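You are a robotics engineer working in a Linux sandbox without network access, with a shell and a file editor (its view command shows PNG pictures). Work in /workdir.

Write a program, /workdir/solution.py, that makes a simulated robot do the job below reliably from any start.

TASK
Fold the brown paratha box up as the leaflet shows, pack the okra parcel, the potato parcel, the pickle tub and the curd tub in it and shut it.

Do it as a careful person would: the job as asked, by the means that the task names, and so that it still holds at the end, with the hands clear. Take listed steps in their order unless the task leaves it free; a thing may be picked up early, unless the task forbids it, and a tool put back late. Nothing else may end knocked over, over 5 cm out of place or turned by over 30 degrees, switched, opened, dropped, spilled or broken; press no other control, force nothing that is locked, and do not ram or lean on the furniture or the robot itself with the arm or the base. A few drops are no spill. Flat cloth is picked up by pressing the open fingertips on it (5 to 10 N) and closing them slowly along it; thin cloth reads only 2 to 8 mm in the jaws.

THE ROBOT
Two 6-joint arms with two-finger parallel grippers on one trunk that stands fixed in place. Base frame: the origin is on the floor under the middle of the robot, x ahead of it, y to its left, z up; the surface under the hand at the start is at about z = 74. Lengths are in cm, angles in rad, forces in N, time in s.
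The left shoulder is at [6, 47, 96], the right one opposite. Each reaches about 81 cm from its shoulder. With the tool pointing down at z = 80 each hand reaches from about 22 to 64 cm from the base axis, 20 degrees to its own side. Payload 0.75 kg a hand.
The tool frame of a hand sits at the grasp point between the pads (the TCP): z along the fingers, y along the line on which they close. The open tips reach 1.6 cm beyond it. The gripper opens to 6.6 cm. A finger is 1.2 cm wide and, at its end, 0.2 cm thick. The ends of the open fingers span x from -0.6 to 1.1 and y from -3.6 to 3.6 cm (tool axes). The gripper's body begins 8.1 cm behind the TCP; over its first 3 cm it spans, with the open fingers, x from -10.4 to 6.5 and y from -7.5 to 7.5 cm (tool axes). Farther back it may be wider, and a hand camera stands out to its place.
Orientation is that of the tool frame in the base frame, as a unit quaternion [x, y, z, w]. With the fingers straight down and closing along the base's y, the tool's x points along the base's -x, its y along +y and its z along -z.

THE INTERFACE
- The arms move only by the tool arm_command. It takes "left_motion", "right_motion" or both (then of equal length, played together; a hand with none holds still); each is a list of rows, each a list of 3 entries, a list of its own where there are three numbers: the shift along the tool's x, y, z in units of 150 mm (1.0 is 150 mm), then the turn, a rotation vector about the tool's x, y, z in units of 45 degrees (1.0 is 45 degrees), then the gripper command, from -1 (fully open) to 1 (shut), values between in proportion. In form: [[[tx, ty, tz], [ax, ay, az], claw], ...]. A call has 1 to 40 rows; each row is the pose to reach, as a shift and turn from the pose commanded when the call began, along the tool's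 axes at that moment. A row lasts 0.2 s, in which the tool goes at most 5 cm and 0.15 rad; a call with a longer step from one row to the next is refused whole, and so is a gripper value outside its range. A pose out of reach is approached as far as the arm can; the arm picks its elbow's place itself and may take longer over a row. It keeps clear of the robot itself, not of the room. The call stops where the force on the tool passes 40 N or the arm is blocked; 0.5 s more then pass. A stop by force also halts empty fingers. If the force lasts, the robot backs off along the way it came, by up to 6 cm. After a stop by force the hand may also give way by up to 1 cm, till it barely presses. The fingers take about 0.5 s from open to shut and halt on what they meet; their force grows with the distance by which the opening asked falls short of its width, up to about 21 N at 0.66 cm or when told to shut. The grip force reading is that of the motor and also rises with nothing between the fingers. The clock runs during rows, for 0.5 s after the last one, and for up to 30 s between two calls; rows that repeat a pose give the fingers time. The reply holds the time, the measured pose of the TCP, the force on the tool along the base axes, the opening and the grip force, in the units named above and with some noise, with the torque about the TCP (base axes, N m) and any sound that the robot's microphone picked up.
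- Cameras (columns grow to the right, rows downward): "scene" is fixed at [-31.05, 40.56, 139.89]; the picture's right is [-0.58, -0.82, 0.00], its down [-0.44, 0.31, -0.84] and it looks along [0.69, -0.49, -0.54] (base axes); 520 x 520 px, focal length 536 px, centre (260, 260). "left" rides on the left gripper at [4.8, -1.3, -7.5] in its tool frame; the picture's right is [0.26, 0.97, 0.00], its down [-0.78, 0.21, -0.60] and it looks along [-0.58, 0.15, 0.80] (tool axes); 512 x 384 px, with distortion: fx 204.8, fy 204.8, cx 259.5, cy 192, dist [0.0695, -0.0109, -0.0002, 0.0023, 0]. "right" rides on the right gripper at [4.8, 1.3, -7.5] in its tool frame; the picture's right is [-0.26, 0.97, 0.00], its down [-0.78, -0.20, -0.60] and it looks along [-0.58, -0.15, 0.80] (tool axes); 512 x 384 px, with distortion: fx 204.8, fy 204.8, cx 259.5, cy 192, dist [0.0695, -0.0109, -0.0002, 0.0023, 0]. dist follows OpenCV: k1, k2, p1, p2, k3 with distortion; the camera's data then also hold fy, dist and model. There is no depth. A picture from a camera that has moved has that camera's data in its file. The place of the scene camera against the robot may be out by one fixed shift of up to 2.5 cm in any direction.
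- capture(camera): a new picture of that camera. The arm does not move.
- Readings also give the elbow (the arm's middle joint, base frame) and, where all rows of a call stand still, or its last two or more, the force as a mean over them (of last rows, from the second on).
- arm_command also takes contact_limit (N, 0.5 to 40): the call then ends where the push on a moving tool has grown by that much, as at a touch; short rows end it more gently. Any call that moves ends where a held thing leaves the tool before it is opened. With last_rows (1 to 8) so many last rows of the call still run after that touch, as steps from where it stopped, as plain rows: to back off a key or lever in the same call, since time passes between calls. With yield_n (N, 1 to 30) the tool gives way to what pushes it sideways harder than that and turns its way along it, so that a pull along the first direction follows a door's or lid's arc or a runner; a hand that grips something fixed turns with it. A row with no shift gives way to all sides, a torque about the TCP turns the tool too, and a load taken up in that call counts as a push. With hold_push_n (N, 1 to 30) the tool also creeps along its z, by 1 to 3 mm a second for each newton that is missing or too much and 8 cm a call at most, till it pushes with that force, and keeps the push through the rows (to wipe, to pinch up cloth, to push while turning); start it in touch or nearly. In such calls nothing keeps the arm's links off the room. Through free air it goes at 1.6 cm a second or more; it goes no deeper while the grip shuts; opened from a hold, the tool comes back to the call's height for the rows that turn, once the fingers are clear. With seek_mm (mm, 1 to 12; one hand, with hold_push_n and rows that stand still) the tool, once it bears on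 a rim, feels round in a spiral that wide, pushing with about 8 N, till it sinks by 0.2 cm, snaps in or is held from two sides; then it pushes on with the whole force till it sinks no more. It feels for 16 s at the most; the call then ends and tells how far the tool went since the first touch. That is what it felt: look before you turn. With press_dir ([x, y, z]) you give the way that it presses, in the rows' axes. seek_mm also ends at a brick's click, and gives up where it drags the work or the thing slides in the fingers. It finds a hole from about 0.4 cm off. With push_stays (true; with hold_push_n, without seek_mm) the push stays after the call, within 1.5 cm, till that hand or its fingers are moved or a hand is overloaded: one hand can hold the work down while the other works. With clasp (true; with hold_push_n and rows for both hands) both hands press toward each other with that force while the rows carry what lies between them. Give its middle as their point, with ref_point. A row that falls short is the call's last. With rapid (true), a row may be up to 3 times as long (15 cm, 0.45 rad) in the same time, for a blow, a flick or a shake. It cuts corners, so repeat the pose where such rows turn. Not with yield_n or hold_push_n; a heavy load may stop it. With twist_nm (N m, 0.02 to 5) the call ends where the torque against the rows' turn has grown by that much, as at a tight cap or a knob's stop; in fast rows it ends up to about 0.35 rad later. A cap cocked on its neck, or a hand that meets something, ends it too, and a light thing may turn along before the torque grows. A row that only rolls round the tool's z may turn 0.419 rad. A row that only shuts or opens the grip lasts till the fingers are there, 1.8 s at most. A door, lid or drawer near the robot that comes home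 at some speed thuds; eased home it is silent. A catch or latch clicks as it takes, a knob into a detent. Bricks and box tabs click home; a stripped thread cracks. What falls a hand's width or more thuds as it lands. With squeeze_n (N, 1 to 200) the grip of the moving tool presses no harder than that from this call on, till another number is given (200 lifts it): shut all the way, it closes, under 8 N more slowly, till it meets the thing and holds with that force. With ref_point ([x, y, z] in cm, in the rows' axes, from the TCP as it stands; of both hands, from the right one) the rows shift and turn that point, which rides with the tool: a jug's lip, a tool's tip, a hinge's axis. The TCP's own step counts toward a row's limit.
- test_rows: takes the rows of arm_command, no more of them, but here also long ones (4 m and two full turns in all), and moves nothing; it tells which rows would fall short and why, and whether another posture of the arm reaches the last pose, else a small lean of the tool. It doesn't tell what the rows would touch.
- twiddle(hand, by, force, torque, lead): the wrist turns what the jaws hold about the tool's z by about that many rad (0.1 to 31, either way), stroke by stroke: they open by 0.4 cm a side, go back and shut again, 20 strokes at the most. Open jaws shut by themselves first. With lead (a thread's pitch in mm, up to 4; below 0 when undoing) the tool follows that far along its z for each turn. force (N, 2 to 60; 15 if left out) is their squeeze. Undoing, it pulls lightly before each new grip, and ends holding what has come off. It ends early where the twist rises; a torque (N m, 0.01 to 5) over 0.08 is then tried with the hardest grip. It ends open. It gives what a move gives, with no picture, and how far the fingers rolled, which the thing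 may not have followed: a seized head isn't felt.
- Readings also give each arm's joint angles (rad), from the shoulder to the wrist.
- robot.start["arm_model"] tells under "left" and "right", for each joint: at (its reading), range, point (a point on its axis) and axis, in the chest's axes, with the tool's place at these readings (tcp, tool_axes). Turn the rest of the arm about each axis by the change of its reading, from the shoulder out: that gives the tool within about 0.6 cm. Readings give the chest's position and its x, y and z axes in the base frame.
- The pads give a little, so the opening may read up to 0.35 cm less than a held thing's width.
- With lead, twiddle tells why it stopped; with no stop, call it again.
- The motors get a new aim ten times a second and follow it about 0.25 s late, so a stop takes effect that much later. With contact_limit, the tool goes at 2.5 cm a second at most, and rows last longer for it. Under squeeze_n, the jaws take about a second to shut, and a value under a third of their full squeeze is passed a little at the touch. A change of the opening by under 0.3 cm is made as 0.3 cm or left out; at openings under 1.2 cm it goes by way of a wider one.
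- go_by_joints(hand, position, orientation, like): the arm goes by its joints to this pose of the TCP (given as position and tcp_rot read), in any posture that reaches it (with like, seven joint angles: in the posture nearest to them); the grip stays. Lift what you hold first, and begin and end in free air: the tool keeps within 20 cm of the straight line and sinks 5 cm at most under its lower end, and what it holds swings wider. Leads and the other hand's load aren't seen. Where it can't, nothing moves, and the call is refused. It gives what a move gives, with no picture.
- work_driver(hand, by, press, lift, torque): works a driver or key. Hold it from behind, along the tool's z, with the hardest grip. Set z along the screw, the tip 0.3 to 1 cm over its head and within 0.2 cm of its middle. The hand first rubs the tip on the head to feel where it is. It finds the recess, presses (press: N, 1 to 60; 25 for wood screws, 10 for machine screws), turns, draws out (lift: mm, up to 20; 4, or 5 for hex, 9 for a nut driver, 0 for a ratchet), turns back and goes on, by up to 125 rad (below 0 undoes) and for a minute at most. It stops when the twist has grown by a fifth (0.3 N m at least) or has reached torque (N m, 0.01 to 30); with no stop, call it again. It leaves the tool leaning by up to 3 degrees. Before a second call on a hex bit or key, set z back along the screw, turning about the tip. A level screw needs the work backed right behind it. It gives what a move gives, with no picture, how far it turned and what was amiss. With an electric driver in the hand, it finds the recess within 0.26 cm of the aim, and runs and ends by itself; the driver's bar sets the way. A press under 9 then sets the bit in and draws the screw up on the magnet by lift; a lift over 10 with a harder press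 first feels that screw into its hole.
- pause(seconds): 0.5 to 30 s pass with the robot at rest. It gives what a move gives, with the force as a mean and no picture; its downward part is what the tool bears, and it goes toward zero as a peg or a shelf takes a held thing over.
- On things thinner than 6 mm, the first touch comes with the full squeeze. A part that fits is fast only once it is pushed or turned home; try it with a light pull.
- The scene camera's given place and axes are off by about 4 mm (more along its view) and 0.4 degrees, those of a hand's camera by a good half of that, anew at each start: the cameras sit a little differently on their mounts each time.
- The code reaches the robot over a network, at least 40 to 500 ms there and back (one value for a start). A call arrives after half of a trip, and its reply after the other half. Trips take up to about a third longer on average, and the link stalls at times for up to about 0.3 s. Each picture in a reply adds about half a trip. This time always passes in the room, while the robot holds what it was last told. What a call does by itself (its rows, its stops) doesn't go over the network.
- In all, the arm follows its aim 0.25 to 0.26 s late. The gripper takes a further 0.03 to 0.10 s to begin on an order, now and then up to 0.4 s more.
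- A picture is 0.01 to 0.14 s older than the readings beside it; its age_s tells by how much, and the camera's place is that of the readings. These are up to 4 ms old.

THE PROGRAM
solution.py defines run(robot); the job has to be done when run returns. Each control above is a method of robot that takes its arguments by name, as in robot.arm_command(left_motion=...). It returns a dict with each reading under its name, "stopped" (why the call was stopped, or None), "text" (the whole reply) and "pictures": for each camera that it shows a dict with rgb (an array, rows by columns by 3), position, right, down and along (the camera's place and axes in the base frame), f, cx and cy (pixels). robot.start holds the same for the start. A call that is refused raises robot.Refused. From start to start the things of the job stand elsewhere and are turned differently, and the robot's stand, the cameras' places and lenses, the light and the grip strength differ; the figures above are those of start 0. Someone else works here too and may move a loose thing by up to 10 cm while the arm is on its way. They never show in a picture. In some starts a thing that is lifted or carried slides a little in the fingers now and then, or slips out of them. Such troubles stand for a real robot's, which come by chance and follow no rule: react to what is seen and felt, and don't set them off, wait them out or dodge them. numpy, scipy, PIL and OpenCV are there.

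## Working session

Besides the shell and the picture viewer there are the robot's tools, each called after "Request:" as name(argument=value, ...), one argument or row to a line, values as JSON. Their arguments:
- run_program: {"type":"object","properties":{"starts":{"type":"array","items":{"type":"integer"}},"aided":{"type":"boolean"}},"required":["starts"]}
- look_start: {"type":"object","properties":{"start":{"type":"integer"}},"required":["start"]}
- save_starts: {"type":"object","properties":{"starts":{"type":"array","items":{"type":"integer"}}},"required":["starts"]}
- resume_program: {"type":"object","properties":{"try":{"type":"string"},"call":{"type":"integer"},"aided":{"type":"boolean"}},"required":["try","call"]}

Start 0 reads:
time: 0.0
left_position: [37.03, 28.42, 101.13]
left_tcp_rot: [0.0, 1.0, 0.004, -0.007]
left_ft_force: [1.1, -0.2, 0.7]
left_torque: [0.02, 0.03, -0.05]
left_finger_gap: 6.59
left_finger_force: 0.0
left_joint angles: [0.539, 0.031, 0.0, 1.696, 0.002, 1.429, 0.538]
left_elbow: [11.9, 43.49, 125.8]
right_position: [34.81, -5.49, 100.68]
right_tcp_rot: [-0.003, 1.0, -0.006, -0.005]
right_ft_force: [-0.5, -0.1, -0.4]
right_torque: [-0.02, -0.01, -0.05]
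right_finger_gap: 6.59
right_finger_force: 0.0
right_joint angles: [0.963, 0.559, 0.0, 0.934, 0.002, 1.667, 0.956]
right_elbow: [18.01, -29.8, 118.28]
chest position: [-0.0, -0.01, 95.99]
chest axes: [[1.0, 0.0004, 0.0], [-0.0004, 1.0, 0.0], [0.0, 0.0, 1.0]]
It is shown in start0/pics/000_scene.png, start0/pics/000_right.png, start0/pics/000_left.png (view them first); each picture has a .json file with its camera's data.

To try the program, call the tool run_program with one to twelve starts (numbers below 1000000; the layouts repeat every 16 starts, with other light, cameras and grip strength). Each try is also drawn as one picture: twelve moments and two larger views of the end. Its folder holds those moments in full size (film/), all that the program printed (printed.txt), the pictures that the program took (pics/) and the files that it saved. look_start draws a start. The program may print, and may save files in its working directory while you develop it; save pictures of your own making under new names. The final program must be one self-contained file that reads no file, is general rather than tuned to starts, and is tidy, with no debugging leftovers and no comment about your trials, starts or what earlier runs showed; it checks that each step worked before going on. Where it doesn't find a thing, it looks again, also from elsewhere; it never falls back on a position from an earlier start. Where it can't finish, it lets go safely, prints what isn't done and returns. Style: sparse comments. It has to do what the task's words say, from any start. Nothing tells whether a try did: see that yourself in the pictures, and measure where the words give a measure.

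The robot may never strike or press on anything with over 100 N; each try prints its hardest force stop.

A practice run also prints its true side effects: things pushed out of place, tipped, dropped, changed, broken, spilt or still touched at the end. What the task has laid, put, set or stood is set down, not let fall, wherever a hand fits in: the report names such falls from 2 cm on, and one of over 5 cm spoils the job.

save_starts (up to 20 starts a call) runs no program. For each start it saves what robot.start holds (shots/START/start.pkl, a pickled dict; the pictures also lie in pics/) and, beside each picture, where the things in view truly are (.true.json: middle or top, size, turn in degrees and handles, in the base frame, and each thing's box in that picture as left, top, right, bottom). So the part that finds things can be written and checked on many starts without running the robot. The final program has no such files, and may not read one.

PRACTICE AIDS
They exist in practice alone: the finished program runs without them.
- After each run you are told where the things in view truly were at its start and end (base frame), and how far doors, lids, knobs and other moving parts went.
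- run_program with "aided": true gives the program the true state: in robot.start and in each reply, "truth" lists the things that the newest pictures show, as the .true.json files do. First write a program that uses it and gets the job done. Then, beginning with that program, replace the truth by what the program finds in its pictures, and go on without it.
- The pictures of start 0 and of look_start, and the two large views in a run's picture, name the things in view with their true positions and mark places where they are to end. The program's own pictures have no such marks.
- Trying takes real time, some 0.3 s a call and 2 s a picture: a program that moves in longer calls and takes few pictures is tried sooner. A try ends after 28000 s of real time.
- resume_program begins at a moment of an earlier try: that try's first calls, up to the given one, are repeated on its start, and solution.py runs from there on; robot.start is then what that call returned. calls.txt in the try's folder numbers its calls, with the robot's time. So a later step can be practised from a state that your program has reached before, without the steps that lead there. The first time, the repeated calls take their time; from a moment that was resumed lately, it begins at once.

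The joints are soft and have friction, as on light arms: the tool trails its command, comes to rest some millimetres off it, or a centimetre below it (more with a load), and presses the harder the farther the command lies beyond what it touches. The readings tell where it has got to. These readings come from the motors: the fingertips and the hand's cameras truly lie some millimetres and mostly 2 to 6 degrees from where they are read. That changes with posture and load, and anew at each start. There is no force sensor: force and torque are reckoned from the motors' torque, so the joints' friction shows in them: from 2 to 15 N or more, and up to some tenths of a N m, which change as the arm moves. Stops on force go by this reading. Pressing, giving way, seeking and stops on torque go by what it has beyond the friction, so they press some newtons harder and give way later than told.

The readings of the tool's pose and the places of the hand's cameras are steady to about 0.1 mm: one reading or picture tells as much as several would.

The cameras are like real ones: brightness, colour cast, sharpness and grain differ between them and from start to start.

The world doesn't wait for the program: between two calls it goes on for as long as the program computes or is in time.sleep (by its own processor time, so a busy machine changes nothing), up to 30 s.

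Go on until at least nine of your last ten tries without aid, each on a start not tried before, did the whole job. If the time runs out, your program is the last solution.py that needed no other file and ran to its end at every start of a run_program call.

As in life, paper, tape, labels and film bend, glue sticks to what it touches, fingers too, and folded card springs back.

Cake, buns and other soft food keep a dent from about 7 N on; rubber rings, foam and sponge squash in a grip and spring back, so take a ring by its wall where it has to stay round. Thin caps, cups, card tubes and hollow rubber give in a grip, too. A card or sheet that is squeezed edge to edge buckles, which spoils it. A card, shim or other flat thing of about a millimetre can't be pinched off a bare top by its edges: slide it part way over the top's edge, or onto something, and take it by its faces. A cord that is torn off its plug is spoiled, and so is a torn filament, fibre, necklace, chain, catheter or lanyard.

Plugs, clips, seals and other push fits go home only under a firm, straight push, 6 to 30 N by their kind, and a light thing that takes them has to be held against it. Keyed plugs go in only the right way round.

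```bash
cd /workdir; ls -laR . | head -50; cat start0/pics/*.json; nproc; free -g; python3 -V
```

```text
.:
total 16
drwxr-xr-x  4 agent agent 4096 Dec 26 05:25 .
drwxr-xr-x 22 root  root  4096 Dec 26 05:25 ..
drwxr-xr-x  2 agent agent 4096 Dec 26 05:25 pics
drwxr-xr-x  3 agent agent 4096 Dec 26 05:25 start0

./pics:
total 8
drwxr-xr-x 2 agent agent 4096 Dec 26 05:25 .
drwxr-xr-x 4 agent agent 4096 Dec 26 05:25 ..

./start0:
total 12
drwxr-xr-x 3 agent agent 4096 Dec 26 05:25 .
drwxr-xr-x 4 agent agent 4096 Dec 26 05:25 ..
drwxr-xr-x 2 agent agent 4096 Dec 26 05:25 pics

./start0/pics:
total 884
drwxr-xr-x 2 agent agent   4096 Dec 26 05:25 .
drwxr-xr-x 3 agent agent   4096 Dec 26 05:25 ..
-rw-r--r-- 1 agent agent    273 Jan  1  1970 000_left.json
-rw-r--r-- 1 agent agent 257355 Jan  1  1970 000_left.png
-rw-r--r-- 1 agent agent    276 Jan  1  1970 000_right.json
-rw-r--r-- 1 agent agent 274771 Jan  1  1970 000_right.png
-rw-r--r-- 1 agent agent    197 Jan  1  1970 000_scene.json
-rw-r--r-- 1 agent agent 347596 Jan  1  1970 000_scene.png
{"position": [32.43, 27.08, 108.76], "right": [-0.2547, 0.967, 0.0111], "down": [0.7841, 0.1998, 0.5877], "along": [0.566, 0.1584, -0.8091], "f": 204.8, "cx": 259.5, "cy": 192.0, "fy": 204.8, "dist": [0.0695, -0.0109, -0.0002, 0.0023, 0], "model": "radial", "age_s": 0.016}{"position": [30.17, -4.16, 108.29], "right": [0.2509, 0.9679, -0.0136], "down": [0.7829, -0.1947, 0.5909], "along": [0.5692, -0.1589, -0.8067], "f": 204.8, "cx": 259.5, "cy": 192.0, "fy": 204.8, "dist": [0.0695, -0.0109, -0.0002, 0.0023, 0], "model": "radial", "age_s": 0.04}{"position": [-31.05, 40.56, 139.89], "right": [-0.5786, -0.8156, 0.0], "down": [-0.441, 0.3128, -0.8412], "along": [0.6861, -0.4868, -0.5407], "f": 536.2, "cx": 260.0, "cy": 260.0, "age_s": 0.043}2
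               total        used        free      shared  buff/cache   available
Mem:               3           0           3           0           0           3
Swap:              0           0           0
Python 3.13.15
```

View /workdir/start0/pics/000_scene.png

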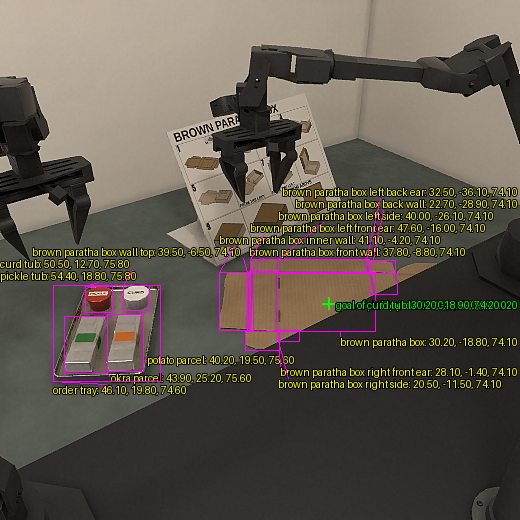

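View /workdir/start0/pics/000_left.png

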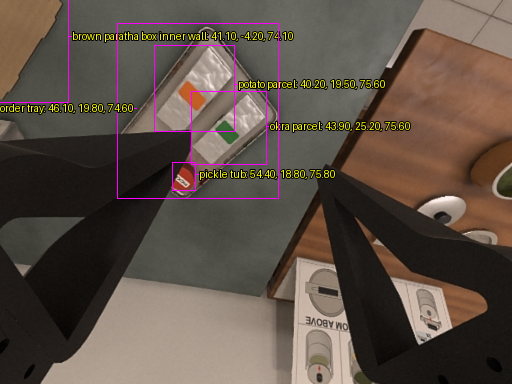

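View /workdir/start0/pics/000_right.png

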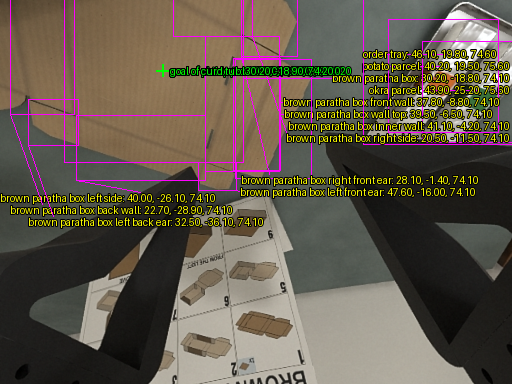

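Request:
save_starts(
  starts=[0,1,2,3,4,5,6,7,8,9,10,11,12,13,14,15],
)

```text
shots/0: start.pkl, pics/000_scene.true.json, pics/000_right.true.json, pics/000_left.true.json
shots/1: start.pkl, pics/000_scene.true.json, pics/000_right.true.json, pics/000_left.true.json
shots/2: start.pkl, pics/000_scene.true.json, pics/000_right.true.json, pics/000_left.true.json
shots/3: start.pkl, pics/000_scene.true.json, pics/000_right.true.json, pics/000_left.true.json
shots/4: start.pkl, pics/000_scene.true.json, pics/000_right.true.json, pics/000_left.true.json
shots/5: start.pkl, pics/000_scene.true.json, pics/000_right.true.json, pics/000_left.true.json
shots/6: start.pkl, pics/000_scene.true.json, pics/000_right.true.json, pics/000_left.true.json
shots/7: start.pkl, pics/000_scene.true.json, pics/000_right.true.json, pics/000_left.true.json
shots/8: start.pkl, pics/000_scene.true.json, pics/000_right.true.json, pics/000_left.true.json
shots/9: start.pkl, pics/000_scene.true.json, pics/000_right.true.json, pics/000_left.true.json
shots/10: start.pkl, pics/000_scene.true.json, pics/000_right.true.json, pics/000_left.true.json
shots/11: start.pkl, pics/000_scene.true.json, pics/000_right.true.json, pics/000_left.true.json
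shots/12: start.pkl, pics/000_scene.true.json, pics/000_right.true.json, pics/000_left.true.json
shots/13: start.pkl, pics/000_scene.true.json, pics/000_right.true.json, pics/000_left.true.json
shots/14: start.pkl, pics/000_scene.true.json, pics/000_right.true.json, pics/000_left.true.json
shots/15: start.pkl, pics/000_scene.true.json, pics/000_right.true.json, pics/000_left.true.json
```

```bash
cd /workdir; ls -R shots/0; python3 -c "
import pickle,json
s=pickle.load(open('shots/0/start.pkl','rb'))
for k,v in s.items():
    if k=='pictures':
        for c,p in v.items(): print(c,{a:(b.shape if a=='rgb' else b) for a,b in p.items()})
    else: print(k,':',v)
"; cat shots/0/pics/000_scene.true.json; pip list 2>/dev/null
```

```text
shots/0:
pics
start.pkl

shots/0/pics:
000_left.json
000_left.png
000_left.true.json
000_right.json
000_right.png
000_right.true.json
000_scene.json
000_scene.png
000_scene.true.json
stopped : None
text : time: 0.0
left_position: [37.03, 28.42, 101.13]
left_tcp_rot: [0.0, 1.0, 0.004, -0.007]
left_ft_force: [1.1, -0.2, 0.7]
left_torque: [0.02, 0.03, -0.05]
left_finger_gap: 6.59
left_finger_force: 0.0
left_joint angles: [0.539, 0.031, 0.0, 1.696, 0.002, 1.429, 0.538]
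left_elbow: [11.9, 43.49, 125.8]
right_position: [34.81, -5.49, 100.68]
right_tcp_rot: [-0.003, 1.0, -0.006, -0.005]
right_ft_force: [-0.5, -0.1, -0.4]
right_torque: [-0.02, -0.01, -0.05]
right_finger_gap: 6.59
right_finger_force: 0.0
right_joint angles: [0.963, 0.559, 0.0, 0.934, 0.002, 1.667, 0.956]
right_elbow: [18.01, -29.8, 118.28]
chest position: [-0.0, -0.01, 95.99]
chest axes: [[1.0, 0.0004, 0.0], [-0.0004, 1.0, 0.0], [0.0, 0.0, 1.0]]
time : 0.0
left_position : [37.03, 28.42, 101.13]
left_tcp_rot : [0.0, 1.0, 0.004, -0.007]
left_ft_force : [1.1, -0.2, 0.7]
left_torque : [0.02, 0.03, -0.05]
left_finger_gap : 6.59
left_finger_force : 0.0
left_joint angles : [0.539, 0.031, 0.0, 1.696, 0.002, 1.429, 0.538]
left_elbow : [11.9, 43.49, 125.8]
right_position : [34.81, -5.49, 100.68]
right_tcp_rot : [-0.003, 1.0, -0.006, -0.005]
right_ft_force : [-0.5, -0.1, -0.4]
right_torque : [-0.02, -0.01, -0.05]
right_finger_gap : 6.59
right_finger_force : 0.0
right_joint angles : [0.963, 0.559, 0.0, 0.934, 0.002, 1.667, 0.956]
right_elbow : [18.01, -29.8, 118.28]
chest position : [-0.0, -0.01, 95.99]
chest axes : [[1.0, 0.0004, 0.0], [-0.0004, 1.0, 0.0], [0.0, 0.0, 1.0]]
scene {'position': array([-31.05,  40.56, 139.89]), 'right': array([-0.5786, -0.8156,  0.    ]), 'down': array([-0.441 ,  0.3128, -0.8412]), 'along': array([ 0.6861, -0.4868, -0.5407]), 'f': 536.2, 'cx': 260.0, 'cy': 260.0, 'age_s': 0.043, 'rgb': (520, 520, 3)}
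right {'position': array([ 30.17,  -4.16, 108.29]), 'right': array([ 0.2509,  0.9679, -0.0136]), 'down': array([ 0.7829, -0.1947,  0.5909]), 'along': array([ 0.5692, -0.1589, -0.8067]), 'f': 204.8, 'cx': 259.5, 'cy': 192.0, 'fy': 204.8, 'dist': array([ 0.0695, -0.0109, -0.0002,  0.0023,  0.    ]), 'model': 'radial', 'age_s': 0.04, 'rgb': (384, 512, 3)}
left {'position': array([ 32.43,  27.08, 108.76]), 'right': array([-0.2547,  0.967 ,  0.0111]), 'down': array([0.7841, 0.1998, 0.5877]), 'along': array([ 0.566 ,  0.1584, -0.8091]), 'f': 204.8, 'cx': 259.5, 'cy': 192.0, 'fy': 204.8, 'dist': array([ 0.0695, -0.0109, -0.0002,  0.0023,  0.    ]), 'model': 'radial', 'age_s': 0.016, 'rgb': (384, 512, 3)}
arm_model : {'left': {'at': [0.53896, 0.03124, 0.0, 1.69646, 0.00157, 1.42977, 0.53686], 'range': [[-3.05433, 3.05433], [-1.81514, 1.22173], [0.0, 0.0], [0.03491, 3.10669], [-3.05433, 3.05433], [-1.8326, 2.19911], [-3.05433, 3.05433]], 'point': [[6.0, 47.0, -4.8], [6.0, 47.0, 0.0], [6.0, 47.0, 0.0], [11.91, 43.46, 29.8], [28.87, 33.33, 26.68], [37.34, 28.26, 25.11], [37.19, 28.33, 14.64]], 'axis': [[0.0, 0.0, -1.0], [0.5132, 0.8583, 0.0], [0.0, 0.0, 0.0], [0.5132, 0.8583, 0.0], [-0.8477, 0.5069, 0.1562], [0.513, 0.8584, -0.0015], [0.0144, -0.0068, 0.9999]], 'slides': [False, False, False, False, False, False, False], 'tcp': [37.06, 28.39, 5.14], 'tool_axes': [[-0.9999, 0.001, 0.0136], [0.0011, 1.0, 0.0068], [-0.0136, 0.0068, -0.9999]]}, 'right': {'at': [0.96342, 0.55833, 0.0, 0.93358, 0.00209, 1.66609, 0.95714], 'range': [[-3.05433, 3.05433], [-1.81514, 1.22173], [0.0, 0.0], [0.03491, 3.10669], [-3.05433, 3.05433], [-1.8326, 2.19911], [-3.05433, 3.05433]], 'point': [[6.0, -47.0, -4.81], [6.0, -47.0, 0.0], [6.0, -47.0, 0.0], [17.96, -29.8, 22.29], [29.34, -13.43, 23.86], [35.03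, -5.24, 24.65], [34.91, -5.37, 14.18]], 'axis': [[0.0, 0.0, 1.0], [-0.8211, 0.5708, 0.0], [0.0, 0.0, 0.0], [-0.8211, 0.5708, 0.0], [0.569, 0.8186, 0.0788], [-0.8212, 0.5706, 0.0021], [-0.0111, -0.0123, -0.9999]], 'slides': [False, False, False, False, False, False, False], 'tcp': [34.81, -5.49, 4.68], 'tool_axes': [[-0.9999, -0.0055, 0.0104], [-0.0057, 0.9999, -0.0123], [-0.0103, -0.0123, -0.9999]]}}
{"time_s": 0.0, "things": [{"name": "brown paratha box", "centre": [30.2, -18.8, 74.1], "size": [19.2, 19.9, 0.2], "yaw": 143.0, "tilt": 0, "foot_top_z": [74.0, 74.2], "box": [277, 272, 375, 331]}, {"name": "okra parcel", "centre": [43.9, 25.2, 75.6], "size": [4.4, 12.5, 2.4], "yaw": -124.0, "tilt": 0, "foot_top_z": [74.4, 76.8], "box": [64, 316, 107, 373]}, {"name": "brown paratha box inside", "top": [30.2, -18.9, 74.2], "size": [16.6, 16.6], "yaw": 143.0}, {"name": "potato parcel", "centre": [40.2, 19.5, 75.6], "size": [4.4, 12.5, 2.4], "yaw": -122.0, "tilt": 0, "foot_top_z": [74.4, 76.8], "box": [107, 314, 143, 371]}, {"name": "pickle tub", "centre": [54.4, 18.8, 75.8], "size": [5.0, 5.0, 2.8], "yaw": -123.0, "tilt": 0, "foot_top_z": [74.4, 77.2], "box": [85, 286, 112, 312]}, {"name": "curd tub", "centre": [50.5, 12.7, 75.8], "size": [5.0, 5.0, 2.8], "yaw": -123.0, "tilt": 0, "foot_top_z": [74.4, 77.2], "box": [123, 285, 149, 310]}, {"name": "brown paratha box front wall", "centre": [37.8, -8.8, 74.1], "moves": "turns", "axis": [0.8, -0.6, 0.0], "pivot": [36.2, -10.9, 74.1], "now": -0.0, "shut_open": [90.0, 0.0], "box": [249, 271, 277, 331]}, {"name": "brown paratha box wall top", "centre": [39.5, -6.5, 74.1], "moves": "turns", "axis": [0.8, -0.6, 0.0], "pivot": [39.3, -6.7, 74.1], "now": -0.0, "shut_open": [90.0, 0.0], "box": [247, 272, 253, 330]}, {"name": "brown paratha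 box inner wall", "centre": [41.1, -4.2, 74.1], "handles": [[42.2, -2.8, 74.1]], "moves": "turns", "axis": [0.8, -0.6, 0.0], "pivot": [39.6, -6.3, 74.1], "now": -0.0, "shut_open": [90.0, 0.0], "box": [219, 272, 250, 330]}, {"name": "brown paratha box right front ear", "centre": [28.1, -1.4, 74.1], "handles": [[29.8, 0.2, 74.1]], "moves": "turns", "axis": [0.8, -0.6, 0.0], "pivot": [26.2, -3.7, 74.1], "now": -0.0, "shut_open": [90.0, 0.0], "box": [245, 331, 279, 350]}, {"name": "order tray", "centre": [46.1, 19.8, 74.6], "size": [15.0, 25.0, 1.3], "yaw": -123.0, "tilt": 0, "foot_top_z": [74.0, 75.3], "box": [53, 285, 160, 381]}, {"name": "brown paratha box right side", "centre": [20.5, -11.5, 74.1], "moves": "turns", "axis": [0.6, 0.8, 0.0], "pivot": [22.5, -13.1, 74.1], "now": 0.0, "shut_open": [90.0, 0.0], "box": [278, 330, 299, 341]}, {"name": "brown paratha box left front ear", "centre": [47.6, -16.0, 74.1], "handles": [[48.1, -13.5, 74.1]], "moves": "turns", "axis": [0.8, -0.6, 0.0], "pivot": [45.9, -18.4, 74.1], "now": -0.0, "shut_open": [90.0, 0.0], "box": [250, 259, 278, 272]}, {"name": "brown paratha box left side", "centre": [40.0, -26.1, 74.1], "moves": "turns", "axis": [-0.6, -0.8, 0.0], "pivot": [37.9, -24.6, 74.1], "now": -0.0, "shut_open": [90.0, 0.0], "box": [278, 259, 369, 273]}, {"name": "brown paratha box back wall", "centre": [22.7, -28.9, 74.1], "moves": "turns", "axis": [-0.8, 0.6, 0.0], "pivot": [24.3, -26.8, 74.1], "now": -0.0, "shut_open": [90.0, 0.0], "box": [370, 273, 397, 294]}, {"name": "brown paratha box left back ear", "centre": [32.5, -36.1, 74.1], "handles": [[30.4, -37.2, 74.1]], "moves": "turns", "axis": [-0.8, 0.6, 0.0], "pivot": [34.2, -33.9, 74.1], "now": 0.0, "shut_open": [90.0, 0.0], "box": [366, 260, 395, 273]}]}
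```

```bash
cd /workdir; mkdir -p v; python3 -c "
from PIL import Image
ims=[Image.open(f'shots/{i}/pics/000_scene.png') for i in range(16)]
for k in range(4):
    W=Image.new('RGB',(1040,1040))
    for j in range(4): W.paste(ims[k*4+j],((j%2)*520,(j//2)*520))
    W.save(f'v/scenes{k}.png')
"
```

```text
(no output)
```

View /workdir/v/scenes0.png

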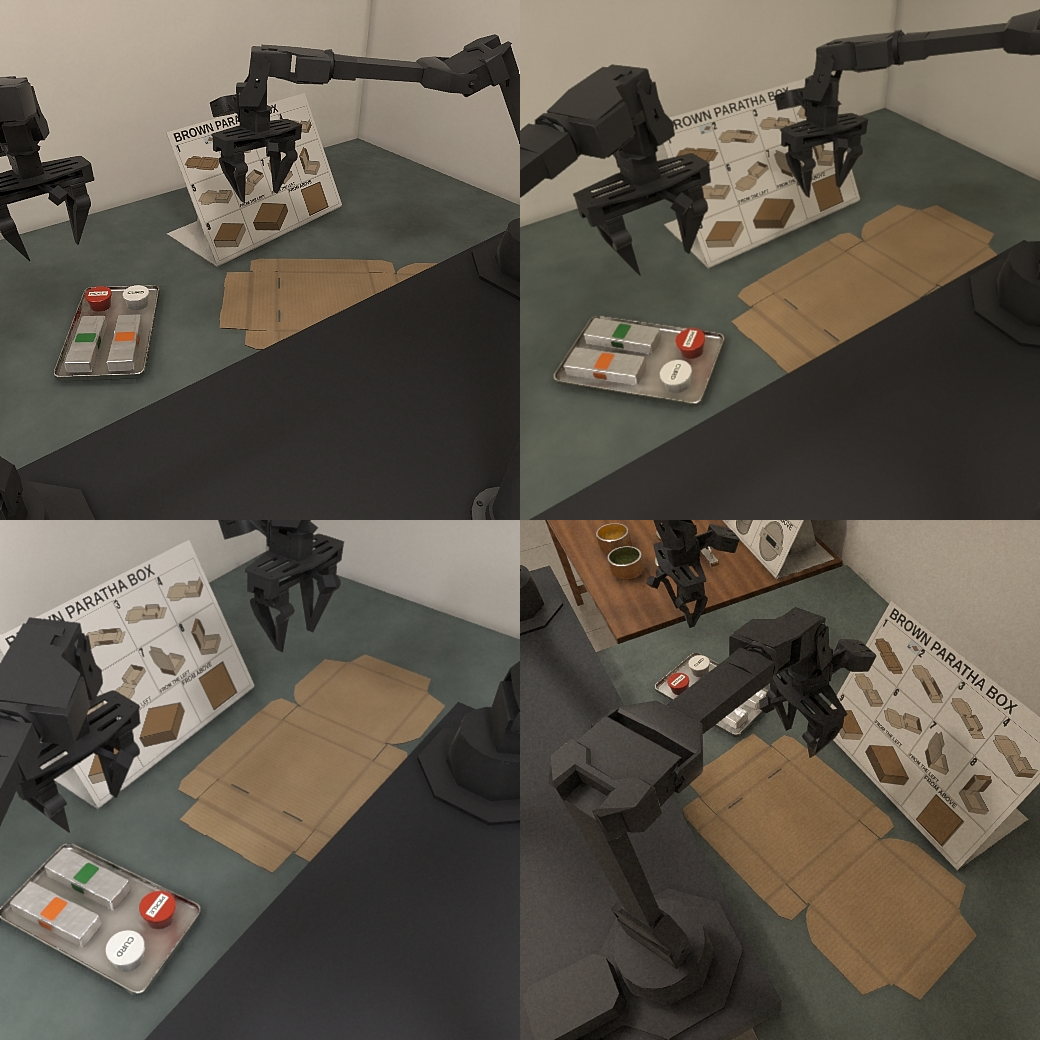

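View /workdir/v/scenes1.png

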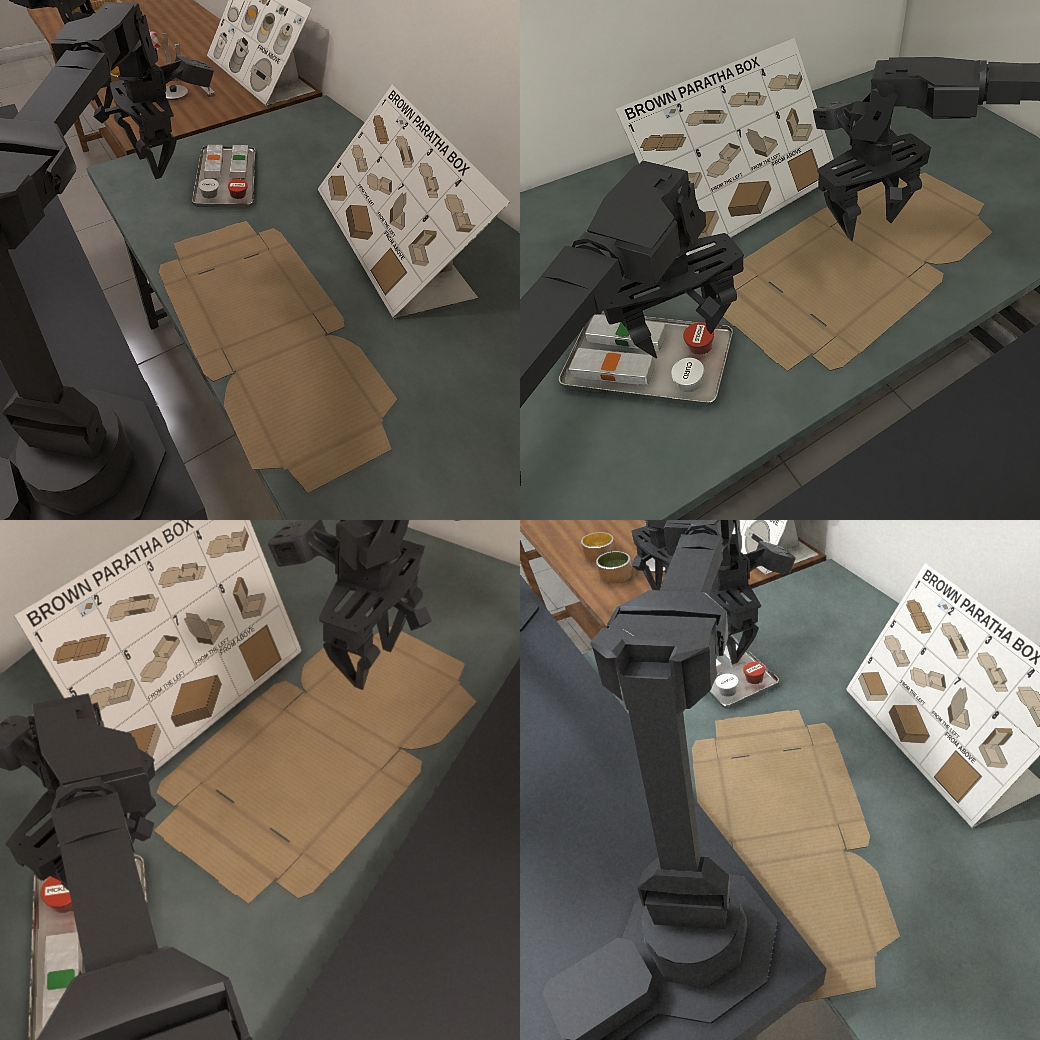

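View /workdir/v/scenes2.png

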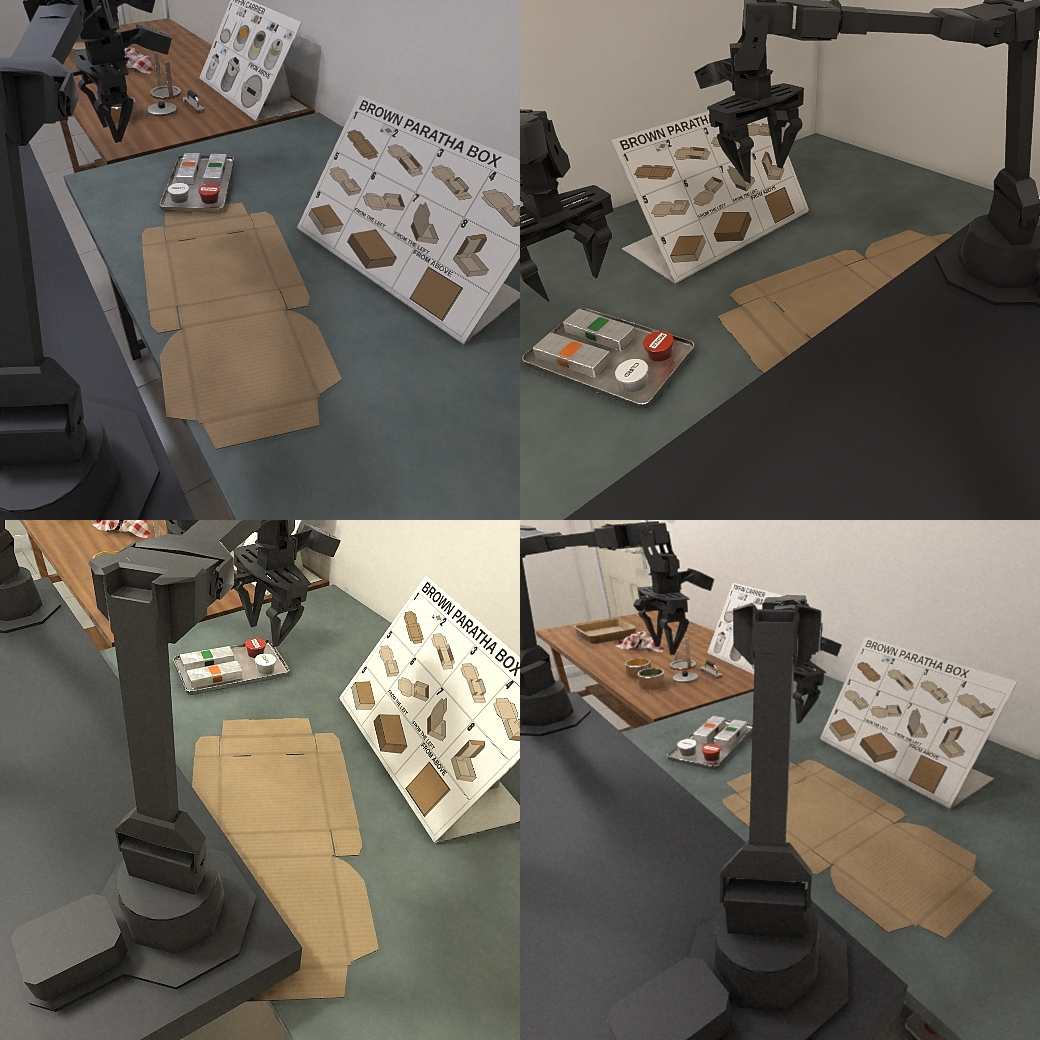

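View /workdir/v/scenes3.png

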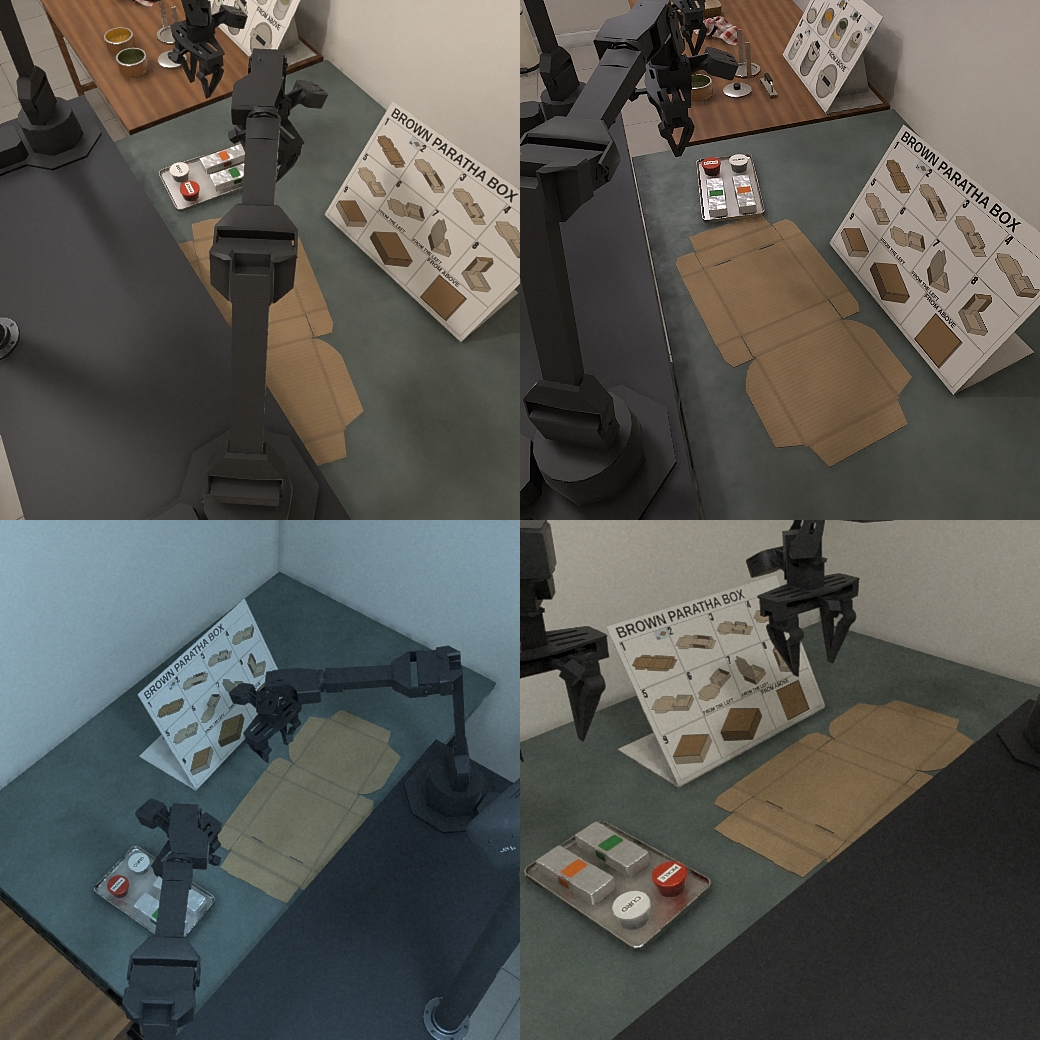

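```bash
cd /workdir; python3 -c "
import json,pickle,glob
import numpy as np
for i in range(16):
    T={}
    for f in glob.glob(f'shots/{i}/pics/*.true.json'):
        for t in json.load(open(f))['things']: T[t['name']]=t
    s=pickle.load(open(f'shots/{i}/start.pkl','rb'))
    print(i,'L',s['left_position'],'R',s['right_position'],'chest',s['chest position'],'sh',s['arm_model']['left']['point'][1],s['arm_model']['right']['point'][1],'cam',s['pictures']['scene']['position'])
    for n in ['brown paratha box','order tray','okra parcel','potato parcel','pickle tub','curd tub']:
        if n in T: print('    ',n,T[n]['centre'],T[n]['size'],T[n]['yaw'])
    print('     other',[n for n in T if 'paratha box' not in n and n not in ['order tray','okra parcel','potato parcel','pickle tub','curd tub']])
"
python3 -c "
import json
for t in json.load(open('/workdir/shots/4/pics/000_scene.true.json'))['things']:
    t.pop('box'); print(t)
"
```

```text
0 L [37.03, 28.42, 101.13] R [34.81, -5.49, 100.68] chest [-0.0, -0.01, 95.99] sh [6.0, 47.0, 0.0] [6.0, -47.0, 0.0] cam [-31.05  40.56 139.89]
     brown paratha box [30.2, -18.8, 74.1] [19.2, 19.9, 0.2] 143.0
     order tray [46.1, 19.8, 74.6] [15.0, 25.0, 1.3] -123.0
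     okra parcel [43.9, 25.2, 75.6] [4.4, 12.5, 2.4] -124.0
     potato parcel [40.2, 19.5, 75.6] [4.4, 12.5, 2.4] -122.0
     pickle tub [54.4, 18.8, 75.8] [5.0, 5.0, 2.8] -123.0
     curd tub [50.5, 12.7, 75.8] [5.0, 5.0, 2.8] -123.0
     other []
1 L [28.2, 5.93, 104.2] R [37.37, -26.53, 98.11] chest [0.02, 0.0, 96.0] sh [6.0, 47.0, 0.0] [6.0, -47.0, 0.0] cam [-23.78  25.79 145.82]
     brown paratha box [32.5, -30.1, 74.1] [19.2, 19.9, 0.2] -174.0
     order tray [40.3, 8.3, 74.6] [15.0, 25.0, 1.3] 134.0
     okra parcel [46.1, 9.1, 75.6] [4.4, 12.5, 2.4] 133.0
     potato parcel [41.4, 14.1, 75.6] [4.4, 12.5, 2.4] 135.0
     pickle tub [37.4, 0.5, 75.8] [5.0, 5.0, 2.8] 134.0
     curd tub [32.4, 5.7, 75.8] [5.0, 5.0, 2.8] 134.0
     other ['leaflet']
2 L [34.99, 4.09, 99.92] R [32.62, -30.96, 105.93] chest [-0.0, -0.0, 96.01] sh [6.0, 47.0, 0.0] [6.0, -47.0, 0.0] cam [ -8.51  27.15 149.98]
     brown paratha box [34.7, -37.1, 74.1] [19.2, 19.9, 0.2] -177.0
     order tray [38.9, 3.9, 74.6] [15.0, 25.0, 1.3] 100.0
     okra parcel [44.2, 1.4, 75.6] [4.4, 12.5, 2.4] 99.0
     potato parcel [43.0, 8.1, 75.6] [4.4, 12.5, 2.4] 101.0
     pickle tub [32.1, -1.0, 75.8] [5.0, 5.0, 2.8] 100.0
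     curd tub [30.8, 6.1, 75.8] [5.0, 5.0, 2.8] 100.0
     other []
3 L [34.64, 6.43, 99.79] R [37.71, -30.81, 100.01] chest [-0.0, -0.01, 96.0] sh [6.0, 47.0, 0.0] [6.0, -47.0, 0.0] cam [  8.32 -76.97 165.38]
     brown paratha box [36.4, -29.6, 74.1] [19.2, 19.9, 0.2] -166.0
     order tray [38.1, 7.3, 74.6] [15.0, 25.0, 1.3] 25.0
     okra parcel [37.1, 1.5, 75.6] [4.4, 12.5, 2.4] 24.0
     potato parcel [43.2, 4.3, 75.6] [4.4, 12.5, 2.4] 26.0
     pickle tub [31.7, 12.6, 75.8] [5.0, 5.0, 2.8] 25.0
     curd tub [38.3, 15.6, 75.8] [5.0, 5.0, 2.8] 25.0
     other []
4 L [31.91, 15.15, 101.67] R [30.6, -17.66, 107.33] chest [-0.01, 0.01, 95.98] sh [6.0, 47.0, 0.0] [6.0, -47.0, 0.0] cam [ 12.86 -79.75 150.97]
     brown paratha box [43.6, -25.6, 74.1] [19.2, 19.9, 0.2] 175.0
     order tray [58.4, 12.2, 74.6] [15.0, 25.0, 1.3] 149.0
     okra parcel [63.8, 14.5, 75.6] [4.4, 12.5, 2.4] 148.0
     potato parcel [58.0, 18.1, 75.6] [4.4, 12.5, 2.4] 149.0
     pickle tub [57.6, 3.9, 75.8] [5.0, 5.0, 2.8] 149.0
     curd tub [51.4, 7.7, 75.8] [5.0, 5.0, 2.8] 149.0
     other []
5 L [33.91, 9.55, 100.41] R [36.3, -20.56, 100.59] chest [-0.01, 0.01, 96.0] sh [6.0, 47.0, 0.0] [6.0, -47.0, 0.0] cam [ -5.48  23.95 153.15]
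     brown paratha box [49.7, -27.2, 74.1] [19.2, 19.9, 0.2] -171.0
     order tray [52.2, 8.6, 74.6] [15.0, 25.0, 1.3] 137.0
     okra parcel [58.0, 9.8, 75.6] [4.4, 12.5, 2.4] 136.0
     potato parcel [53.0, 14.4, 75.6] [4.4, 12.5, 2.4] 138.0
     pickle tub [49.8, 0.6, 75.8] [5.0, 5.0, 2.8] 137.0
     curd tub [44.5, 5.5, 75.8] [5.0, 5.0, 2.8] 137.0
     other []
6 L [40.05, 23.02, 98.69] R [27.56, -8.63, 107.27] chest [-0.0, 0.01, 96.0] sh [6.0, 47.0, 0.0] [6.0, -47.0, 0.0] cam [  5.85  44.07 160.48]
     brown paratha box [38.6, -13.0, 74.1] [19.2, 19.9, 0.2] 173.0
     order tray [45.5, 25.0, 74.6] [15.0, 25.0, 1.3] -137.0
     okra parcel [44.7, 30.8, 75.6] [4.4, 12.5, 2.4] -138.0
     potato parcel [39.7, 26.2, 75.6] [4.4, 12.5, 2.4] -136.0
     pickle tub [53.2, 21.9, 75.8] [5.0, 5.0, 2.8] -137.0
     curd tub [47.9, 17.0, 75.8] [5.0, 5.0, 2.8] -137.0
     other []
7 L [34.0, 9.39, 97.25] R [31.7, -15.56, 102.59] chest [-0.0, 0.01, 95.99] sh [6.0, 47.0, 0.0] [6.0, -47.0, 0.0] cam [ -2.15 -75.38 154.49]
     brown paratha box [33.8, -26.0, 74.1] [19.2, 19.9, 0.2] 155.0
     order tray [45.2, 10.5, 74.6] [15.0, 25.0, 1.3] 180.0
     okra parcel [48.6, 15.2, 75.6] [4.4, 12.5, 2.4] 179.0
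     potato parcel [41.8, 15.3, 75.6] [4.4, 12.5, 2.4] -179.0
     pickle tub [48.7, 2.9, 75.8] [5.0, 5.0, 2.8] 180.0
     curd tub [41.5, 3.0, 75.8] [5.0, 5.0, 2.8] 180.0
     other []
8 L [35.33, 22.39, 104.12] R [28.53, -4.19, 104.18] chest [-0.02, -0.0, 96.0] sh [6.0, 47.0, 0.0] [6.0, -47.0, 0.0] cam [ 13.88 -79.48 139.51]
     brown paratha box [42.5, -11.5, 74.1] [19.2, 19.9, 0.2] 164.0
     order tray [51.7, 18.7, 74.8] [15.0, 25.0, 1.3] 147.0
     okra parcel [57.1, 20.8, 75.7] [4.4, 12.5, 2.4] 146.0
     potato parcel [51.4, 24.6, 75.7] [4.4, 12.5, 2.4] 148.0
     pickle tub [50.6, 10.4, 76.0] [5.0, 5.0, 2.8] 147.0
     curd tub [44.6, 14.4, 76.0] [5.0, 5.0, 2.8] 147.0
     other []
9 L [38.78, 15.22, 96.71] R [32.3, -14.26, 105.49] chest [-0.01, 0.01, 95.98] sh [6.0, 47.0, 0.0] [6.0, -47.0, 0.0] cam [-19.63  35.62 136.81]
     brown paratha box [27.0, -28.3, 74.1] [19.2, 19.9, 0.2] 167.0
     order tray [45.6, 9.0, 74.6] [15.0, 25.0, 1.3] 111.0
     okra parcel [51.3, 7.6, 75.6] [4.4, 12.5, 2.4] 110.0
     potato parcel [48.8, 13.9, 75.6] [4.4, 12.5, 2.4] 112.0
     pickle tub [39.9, 2.9, 75.8] [5.0, 5.0, 2.8] 111.0
     curd tub [37.3, 9.6, 75.8] [5.0, 5.0, 2.8] 111.0
     other ['leaflet']
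10 L [38.88, 15.01, 97.17] R [36.19, -20.81, 103.47] chest [0.03, 0.01, 96.01] sh [6.0, 47.0, 0.0] [6.0, -47.0, 0.0] cam [ -2.68 -84.06 147.21]
     brown paratha box [33.2, -27.6, 74.1] [19.2, 19.9, 0.2] 152.0
     order tray [45.5, 11.6, 74.6] [15.0, 25.0, 1.3] -101.0
     okra parcel [41.5, 15.9, 75.6] [4.4, 12.5, 2.4] -102.0
     potato parcel [40.1, 9.2, 75.6] [4.4, 12.5, 2.4] -100.0
     pickle tub [53.6, 13.6, 75.8] [5.0, 5.0, 2.8] -101.0
     curd tub [52.1, 6.6, 75.8] [5.0, 5.0, 2.8] -101.0
     other ['leaflet']
11 L [26.31, 12.05, 107.19] R [39.93, -11.78, 96.65] chest [-0.01, -0.0, 96.02] sh [6.0, 47.0, 0.0] [6.0, -47.0, 0.0] cam [-14.35 -74.83 136.95]
     brown paratha box [41.9, -17.5, 74.1] [19.2, 19.9, 0.2] -179.0
     okra parcel [46.7, 21.5, 75.6] [4.4, 12.5, 2.4] 119.0
     potato parcel [43.3, 27.4, 75.6] [4.4, 12.5, 2.4] 121.0
     pickle tub [36.1, 15.2, 75.8] [5.0, 5.0, 2.8] 120.0
     curd tub [32.5, 21.5, 75.8] [5.0, 5.0, 2.8] 120.0
     other []
12 L [37.3, 25.26, 101.06] R [35.03, -4.2, 102.58] chest [-0.0, 0.01, 96.0] sh [6.0, 47.0, 0.0] [6.0, -47.0, 0.0] cam [  4.   -54.9  163.11]
     brown paratha box [27.9, -9.9, 74.1] [19.2, 19.9, 0.2] 164.0
     order tray [36.5, 23.4, 74.6] [15.0, 25.0, 1.3] 85.0
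     okra parcel [41.0, 19.6, 75.6] [4.4, 12.5, 2.4] 84.0
     potato parcel [41.6, 26.4, 75.6] [4.4, 12.5, 2.4] 86.0
     pickle tub [28.7, 20.6, 75.8] [5.0, 5.0, 2.8] 85.0
     curd tub [29.4, 27.7, 75.8] [5.0, 5.0, 2.8] 85.0
     other []
13 L [37.24, 30.5, 106.39] R [27.89, -7.26, 106.66] chest [0.0, 0.02, 96.0] sh [6.0, 47.0, 0.0] [6.0, -47.0, 0.0] cam [ 23.24 -79.69 153.26]
     brown paratha box [39.3, -15.7, 74.1] [19.2, 19.9, 0.2] -170.0
     order tray [40.0, 17.8, 74.8] [15.0, 25.0, 1.3] -8.0
     okra parcel [36.0, 13.5, 75.7] [4.4, 12.5, 2.4] -9.0
     potato parcel [42.7, 12.6, 75.7] [4.4, 12.5, 2.4] -7.0
     pickle tub [37.4, 25.7, 75.8] [5.0, 5.0, 2.8] -8.0
     curd tub [44.6, 24.8, 75.8] [5.0, 5.0, 2.8] -8.0
     other []
14 L [32.24, 14.49, 101.7] R [40.3, -22.44, 97.98] chest [-0.0, -0.0, 96.0] sh [6.0, 47.0, 0.0] [6.0, -47.0, 0.0] cam [-21.66  59.27 223.73]
     brown paratha box [33.2, -23.1, 74.1] [19.2, 19.9, 0.2] -172.0
     order tray [45.9, 13.9, 74.6] [15.0, 25.0, 1.3] -86.0
     okra parcel [40.9, 16.9, 75.6] [4.4, 12.5, 2.4] -87.0
     potato parcel [41.4, 10.2, 75.6] [4.4, 12.5, 2.4] -85.0
     pickle tub [53.2, 18.0, 75.8] [5.0, 5.0, 2.8] -86.0
     curd tub [53.7, 10.8, 75.8] [5.0, 5.0, 2.8] -86.0
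     other []
15 L [38.59, 24.4, 103.82] R [33.27, -11.69, 102.6] chest [-0.02, 0.03, 96.0] sh [6.0, 47.0, 0.0] [6.0, -47.0, 0.0] cam [-14.35  46.55 135.58]
     brown paratha box [35.1, -20.5, 74.1] [19.2, 19.9, 0.2] -175.0
     order tray [44.0, 18.5, 74.6] [15.0, 25.0, 1.3] 97.0
     okra parcel [49.2, 15.7, 75.6] [4.4, 12.5, 2.4] 96.0
     potato parcel [48.3, 22.5, 75.6] [4.4, 12.5, 2.4] 98.0
     pickle tub [37.0, 14.0, 75.8] [5.0, 5.0, 2.8] 97.0
     curd tub [36.1, 21.1, 75.8] [5.0, 5.0, 2.8] 97.0
     other []
{'name': 'brown paratha box', 'centre': [43.6, -25.6, 74.1], 'size': [19.2, 19.9, 0.2], 'yaw': 175.0, 'tilt': 0, 'foot_top_z': [74.0, 74.2]}
{'name': 'okra parcel', 'centre': [63.8, 14.5, 75.6], 'size': [4.4, 12.5, 2.4], 'yaw': 148.0, 'tilt': 0, 'foot_top_z': [74.4, 76.8]}Traceback (most recent call last):
  File "<string>", line 4, in <module>
    t.pop('box'); print(t)
    ~~~~~^^^^^^^
KeyError: 'box'
```

```bash
cd /workdir; python3 -c "
import json,glob
T={}
for f in glob.glob('shots/4/pics/*.true.json'):
    for t in json.load(open(f))['things']: T[t['name']]=t
for t in T.values():
    t.pop('box',0); print(t)
for f in glob.glob('shots/1/pics/*.true.json'):
    for t in json.load(open(f))['things']: 
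        if t['name']=='leaflet': print(t)
"
python3 -c "
import cv2,numpy as np
im=cv2.imread('shots/6/pics/000_scene.png')
cv2.imwrite('v/leaf6.png',cv2.resize(im[0:260,10:310],None,fx=4,fy=4,interpolation=cv2.INTER_CUBIC))
im=cv2.imread('shots/13/pics/000_scene.png')
cv2.imwrite('v/leaf13.png',cv2.resize(im[120:400,300:520],None,fx=4,fy=4,interpolation=cv2.INTER_CUBIC))
"
```

```text
{'name': 'brown paratha box', 'centre': [43.6, -25.6, 74.1], 'size': [19.2, 19.9, 0.2], 'yaw': 175.0, 'tilt': 0, 'foot_top_z': [74.0, 74.2]}
{'name': 'okra parcel', 'centre': [63.8, 14.5, 75.6], 'size': [4.4, 12.5, 2.4], 'yaw': 148.0, 'tilt': 0, 'foot_top_z': [74.4, 76.8]}
{'name': 'brown paratha box inside', 'top': [43.6, -25.7, 74.2], 'size': [16.6, 16.6], 'yaw': 175.0}
{'name': 'potato parcel', 'centre': [58.0, 18.1, 75.6], 'size': [4.4, 12.5, 2.4], 'yaw': 149.0, 'tilt': 0, 'foot_top_z': [74.4, 76.8]}
{'name': 'pickle tub', 'centre': [57.6, 3.9, 75.8], 'size': [5.0, 5.0, 2.8], 'yaw': 149.0, 'tilt': 0, 'foot_top_z': [74.4, 77.2]}
{'name': 'curd tub', 'centre': [51.4, 7.7, 75.8], 'size': [5.0, 5.0, 2.8], 'yaw': 149.0, 'tilt': 0, 'foot_top_z': [74.4, 77.2]}
{'name': 'brown paratha box right side', 'centre': [31.4, -24.5, 74.1], 'moves': 'turns', 'axis': [0.09, 1.0, 0.0], 'pivot': [34.0, -24.7, 74.1], 'now': 0.0, 'shut_open': [90.0, 0.0]}
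{'name': 'brown paratha box right front ear', 'centre': [32.6, -11.9, 74.1], 'handles': [[33.2, -9.7, 74.1]], 'moves': 'turns', 'axis': [1.0, -0.09, 0.0], 'pivot': [32.3, -14.8, 74.1], 'now': -0.0, 'shut_open': [90.0, 0.0]}
{'name': 'brown paratha box front wall', 'centre': [44.7, -13.1, 74.1], 'moves': 'turns', 'axis': [1.0, -0.09, 0.0], 'pivot': [44.5, -15.7, 74.1], 'now': -0.0, 'shut_open': [90.0, 0.0]}
{'name': 'brown paratha box wall top', 'centre': [45.0, -10.3, 74.1], 'moves': 'turns', 'axis': [1.0, -0.09, 0.0], 'pivot': [45.0, -10.5, 74.1], 'now': -0.0, 'shut_open': [90.0, 0.0]}
{'name': 'brown paratha box inner wall', 'centre': [45.2, -7.5, 74.1], 'handles': [[45.4, -5.7, 74.1]], 'moves': 'turns', 'axis': [1.0, -0.09, 0.0], 'pivot': [45.0, -10.0, 74.1], 'now': -0.0, 'shut_open': [90.0, 0.0]}
{'name': 'order tray', 'centre': [58.4, 12.2, 74.6], 'size': [15.0, 25.0, 1.3], 'yaw': 149.0, 'tilt': 0, 'foot_top_z': [74.0, 75.3]}
{'name': 'brown paratha box right back ear', 'centre': [30.3, -37.0, 74.1], 'handles': [[30.6, -39.1, 74.1]], 'moves': 'turns', 'axis': [-1.0, 0.09, 0.0], 'pivot': [30.5, -34.2, 74.1], 'now': 0.0, 'shut_open': [90.0, 0.0]}
{'name': 'brown paratha box back wall', 'centre': [42.5, -38.1, 74.1], 'moves': 'turns', 'axis': [-1.0, 0.09, 0.0], 'pivot': [42.7, -35.5, 74.1], 'now': -0.0, 'shut_open': [90.0, 0.0]}
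{'name': 'brown paratha box left side', 'centre': [55.8, -26.7, 74.1], 'moves': 'turns', 'axis': [-0.09, -1.0, 0.0], 'pivot': [53.2, -26.5, 74.1], 'now': 0.0, 'shut_open': [90.0, 0.0]}
{'name': 'brown paratha box left front ear', 'centre': [56.9, -14.1, 74.1], 'handles': [[56.0, -11.7, 74.1]], 'moves': 'turns', 'axis': [1.0, -0.09, 0.0], 'pivot': [56.7, -17.0, 74.1], 'now': -0.0, 'shut_open': [90.0, 0.0]}
{'name': 'leaflet', 'centre': [65.2, -33.4, 87.3], 'size': [42.0, 19.3, 26.5], 'yaw': -88.0, 'tilt': 0, 'foot_top_z': [74.0, 100.5], 'box': [143, 75, 340, 268]}
{'name': 'leaflet', 'centre': [65.2, -33.4, 87.3], 'size': [42.0, 19.3, 26.5], 'yaw': -88.0, 'tilt': 0, 'foot_top_z': [74.0, 100.5], 'box': [128, 184, 455, 393]}
{'name': 'leaflet', 'centre': [65.2, -33.4, 87.3], 'size': [42.0, 19.3, 26.5], 'yaw': -88.0, 'tilt': 0, 'foot_top_z': [74.0, 100.5], 'box': [-9, 196, 131, 390]}
```

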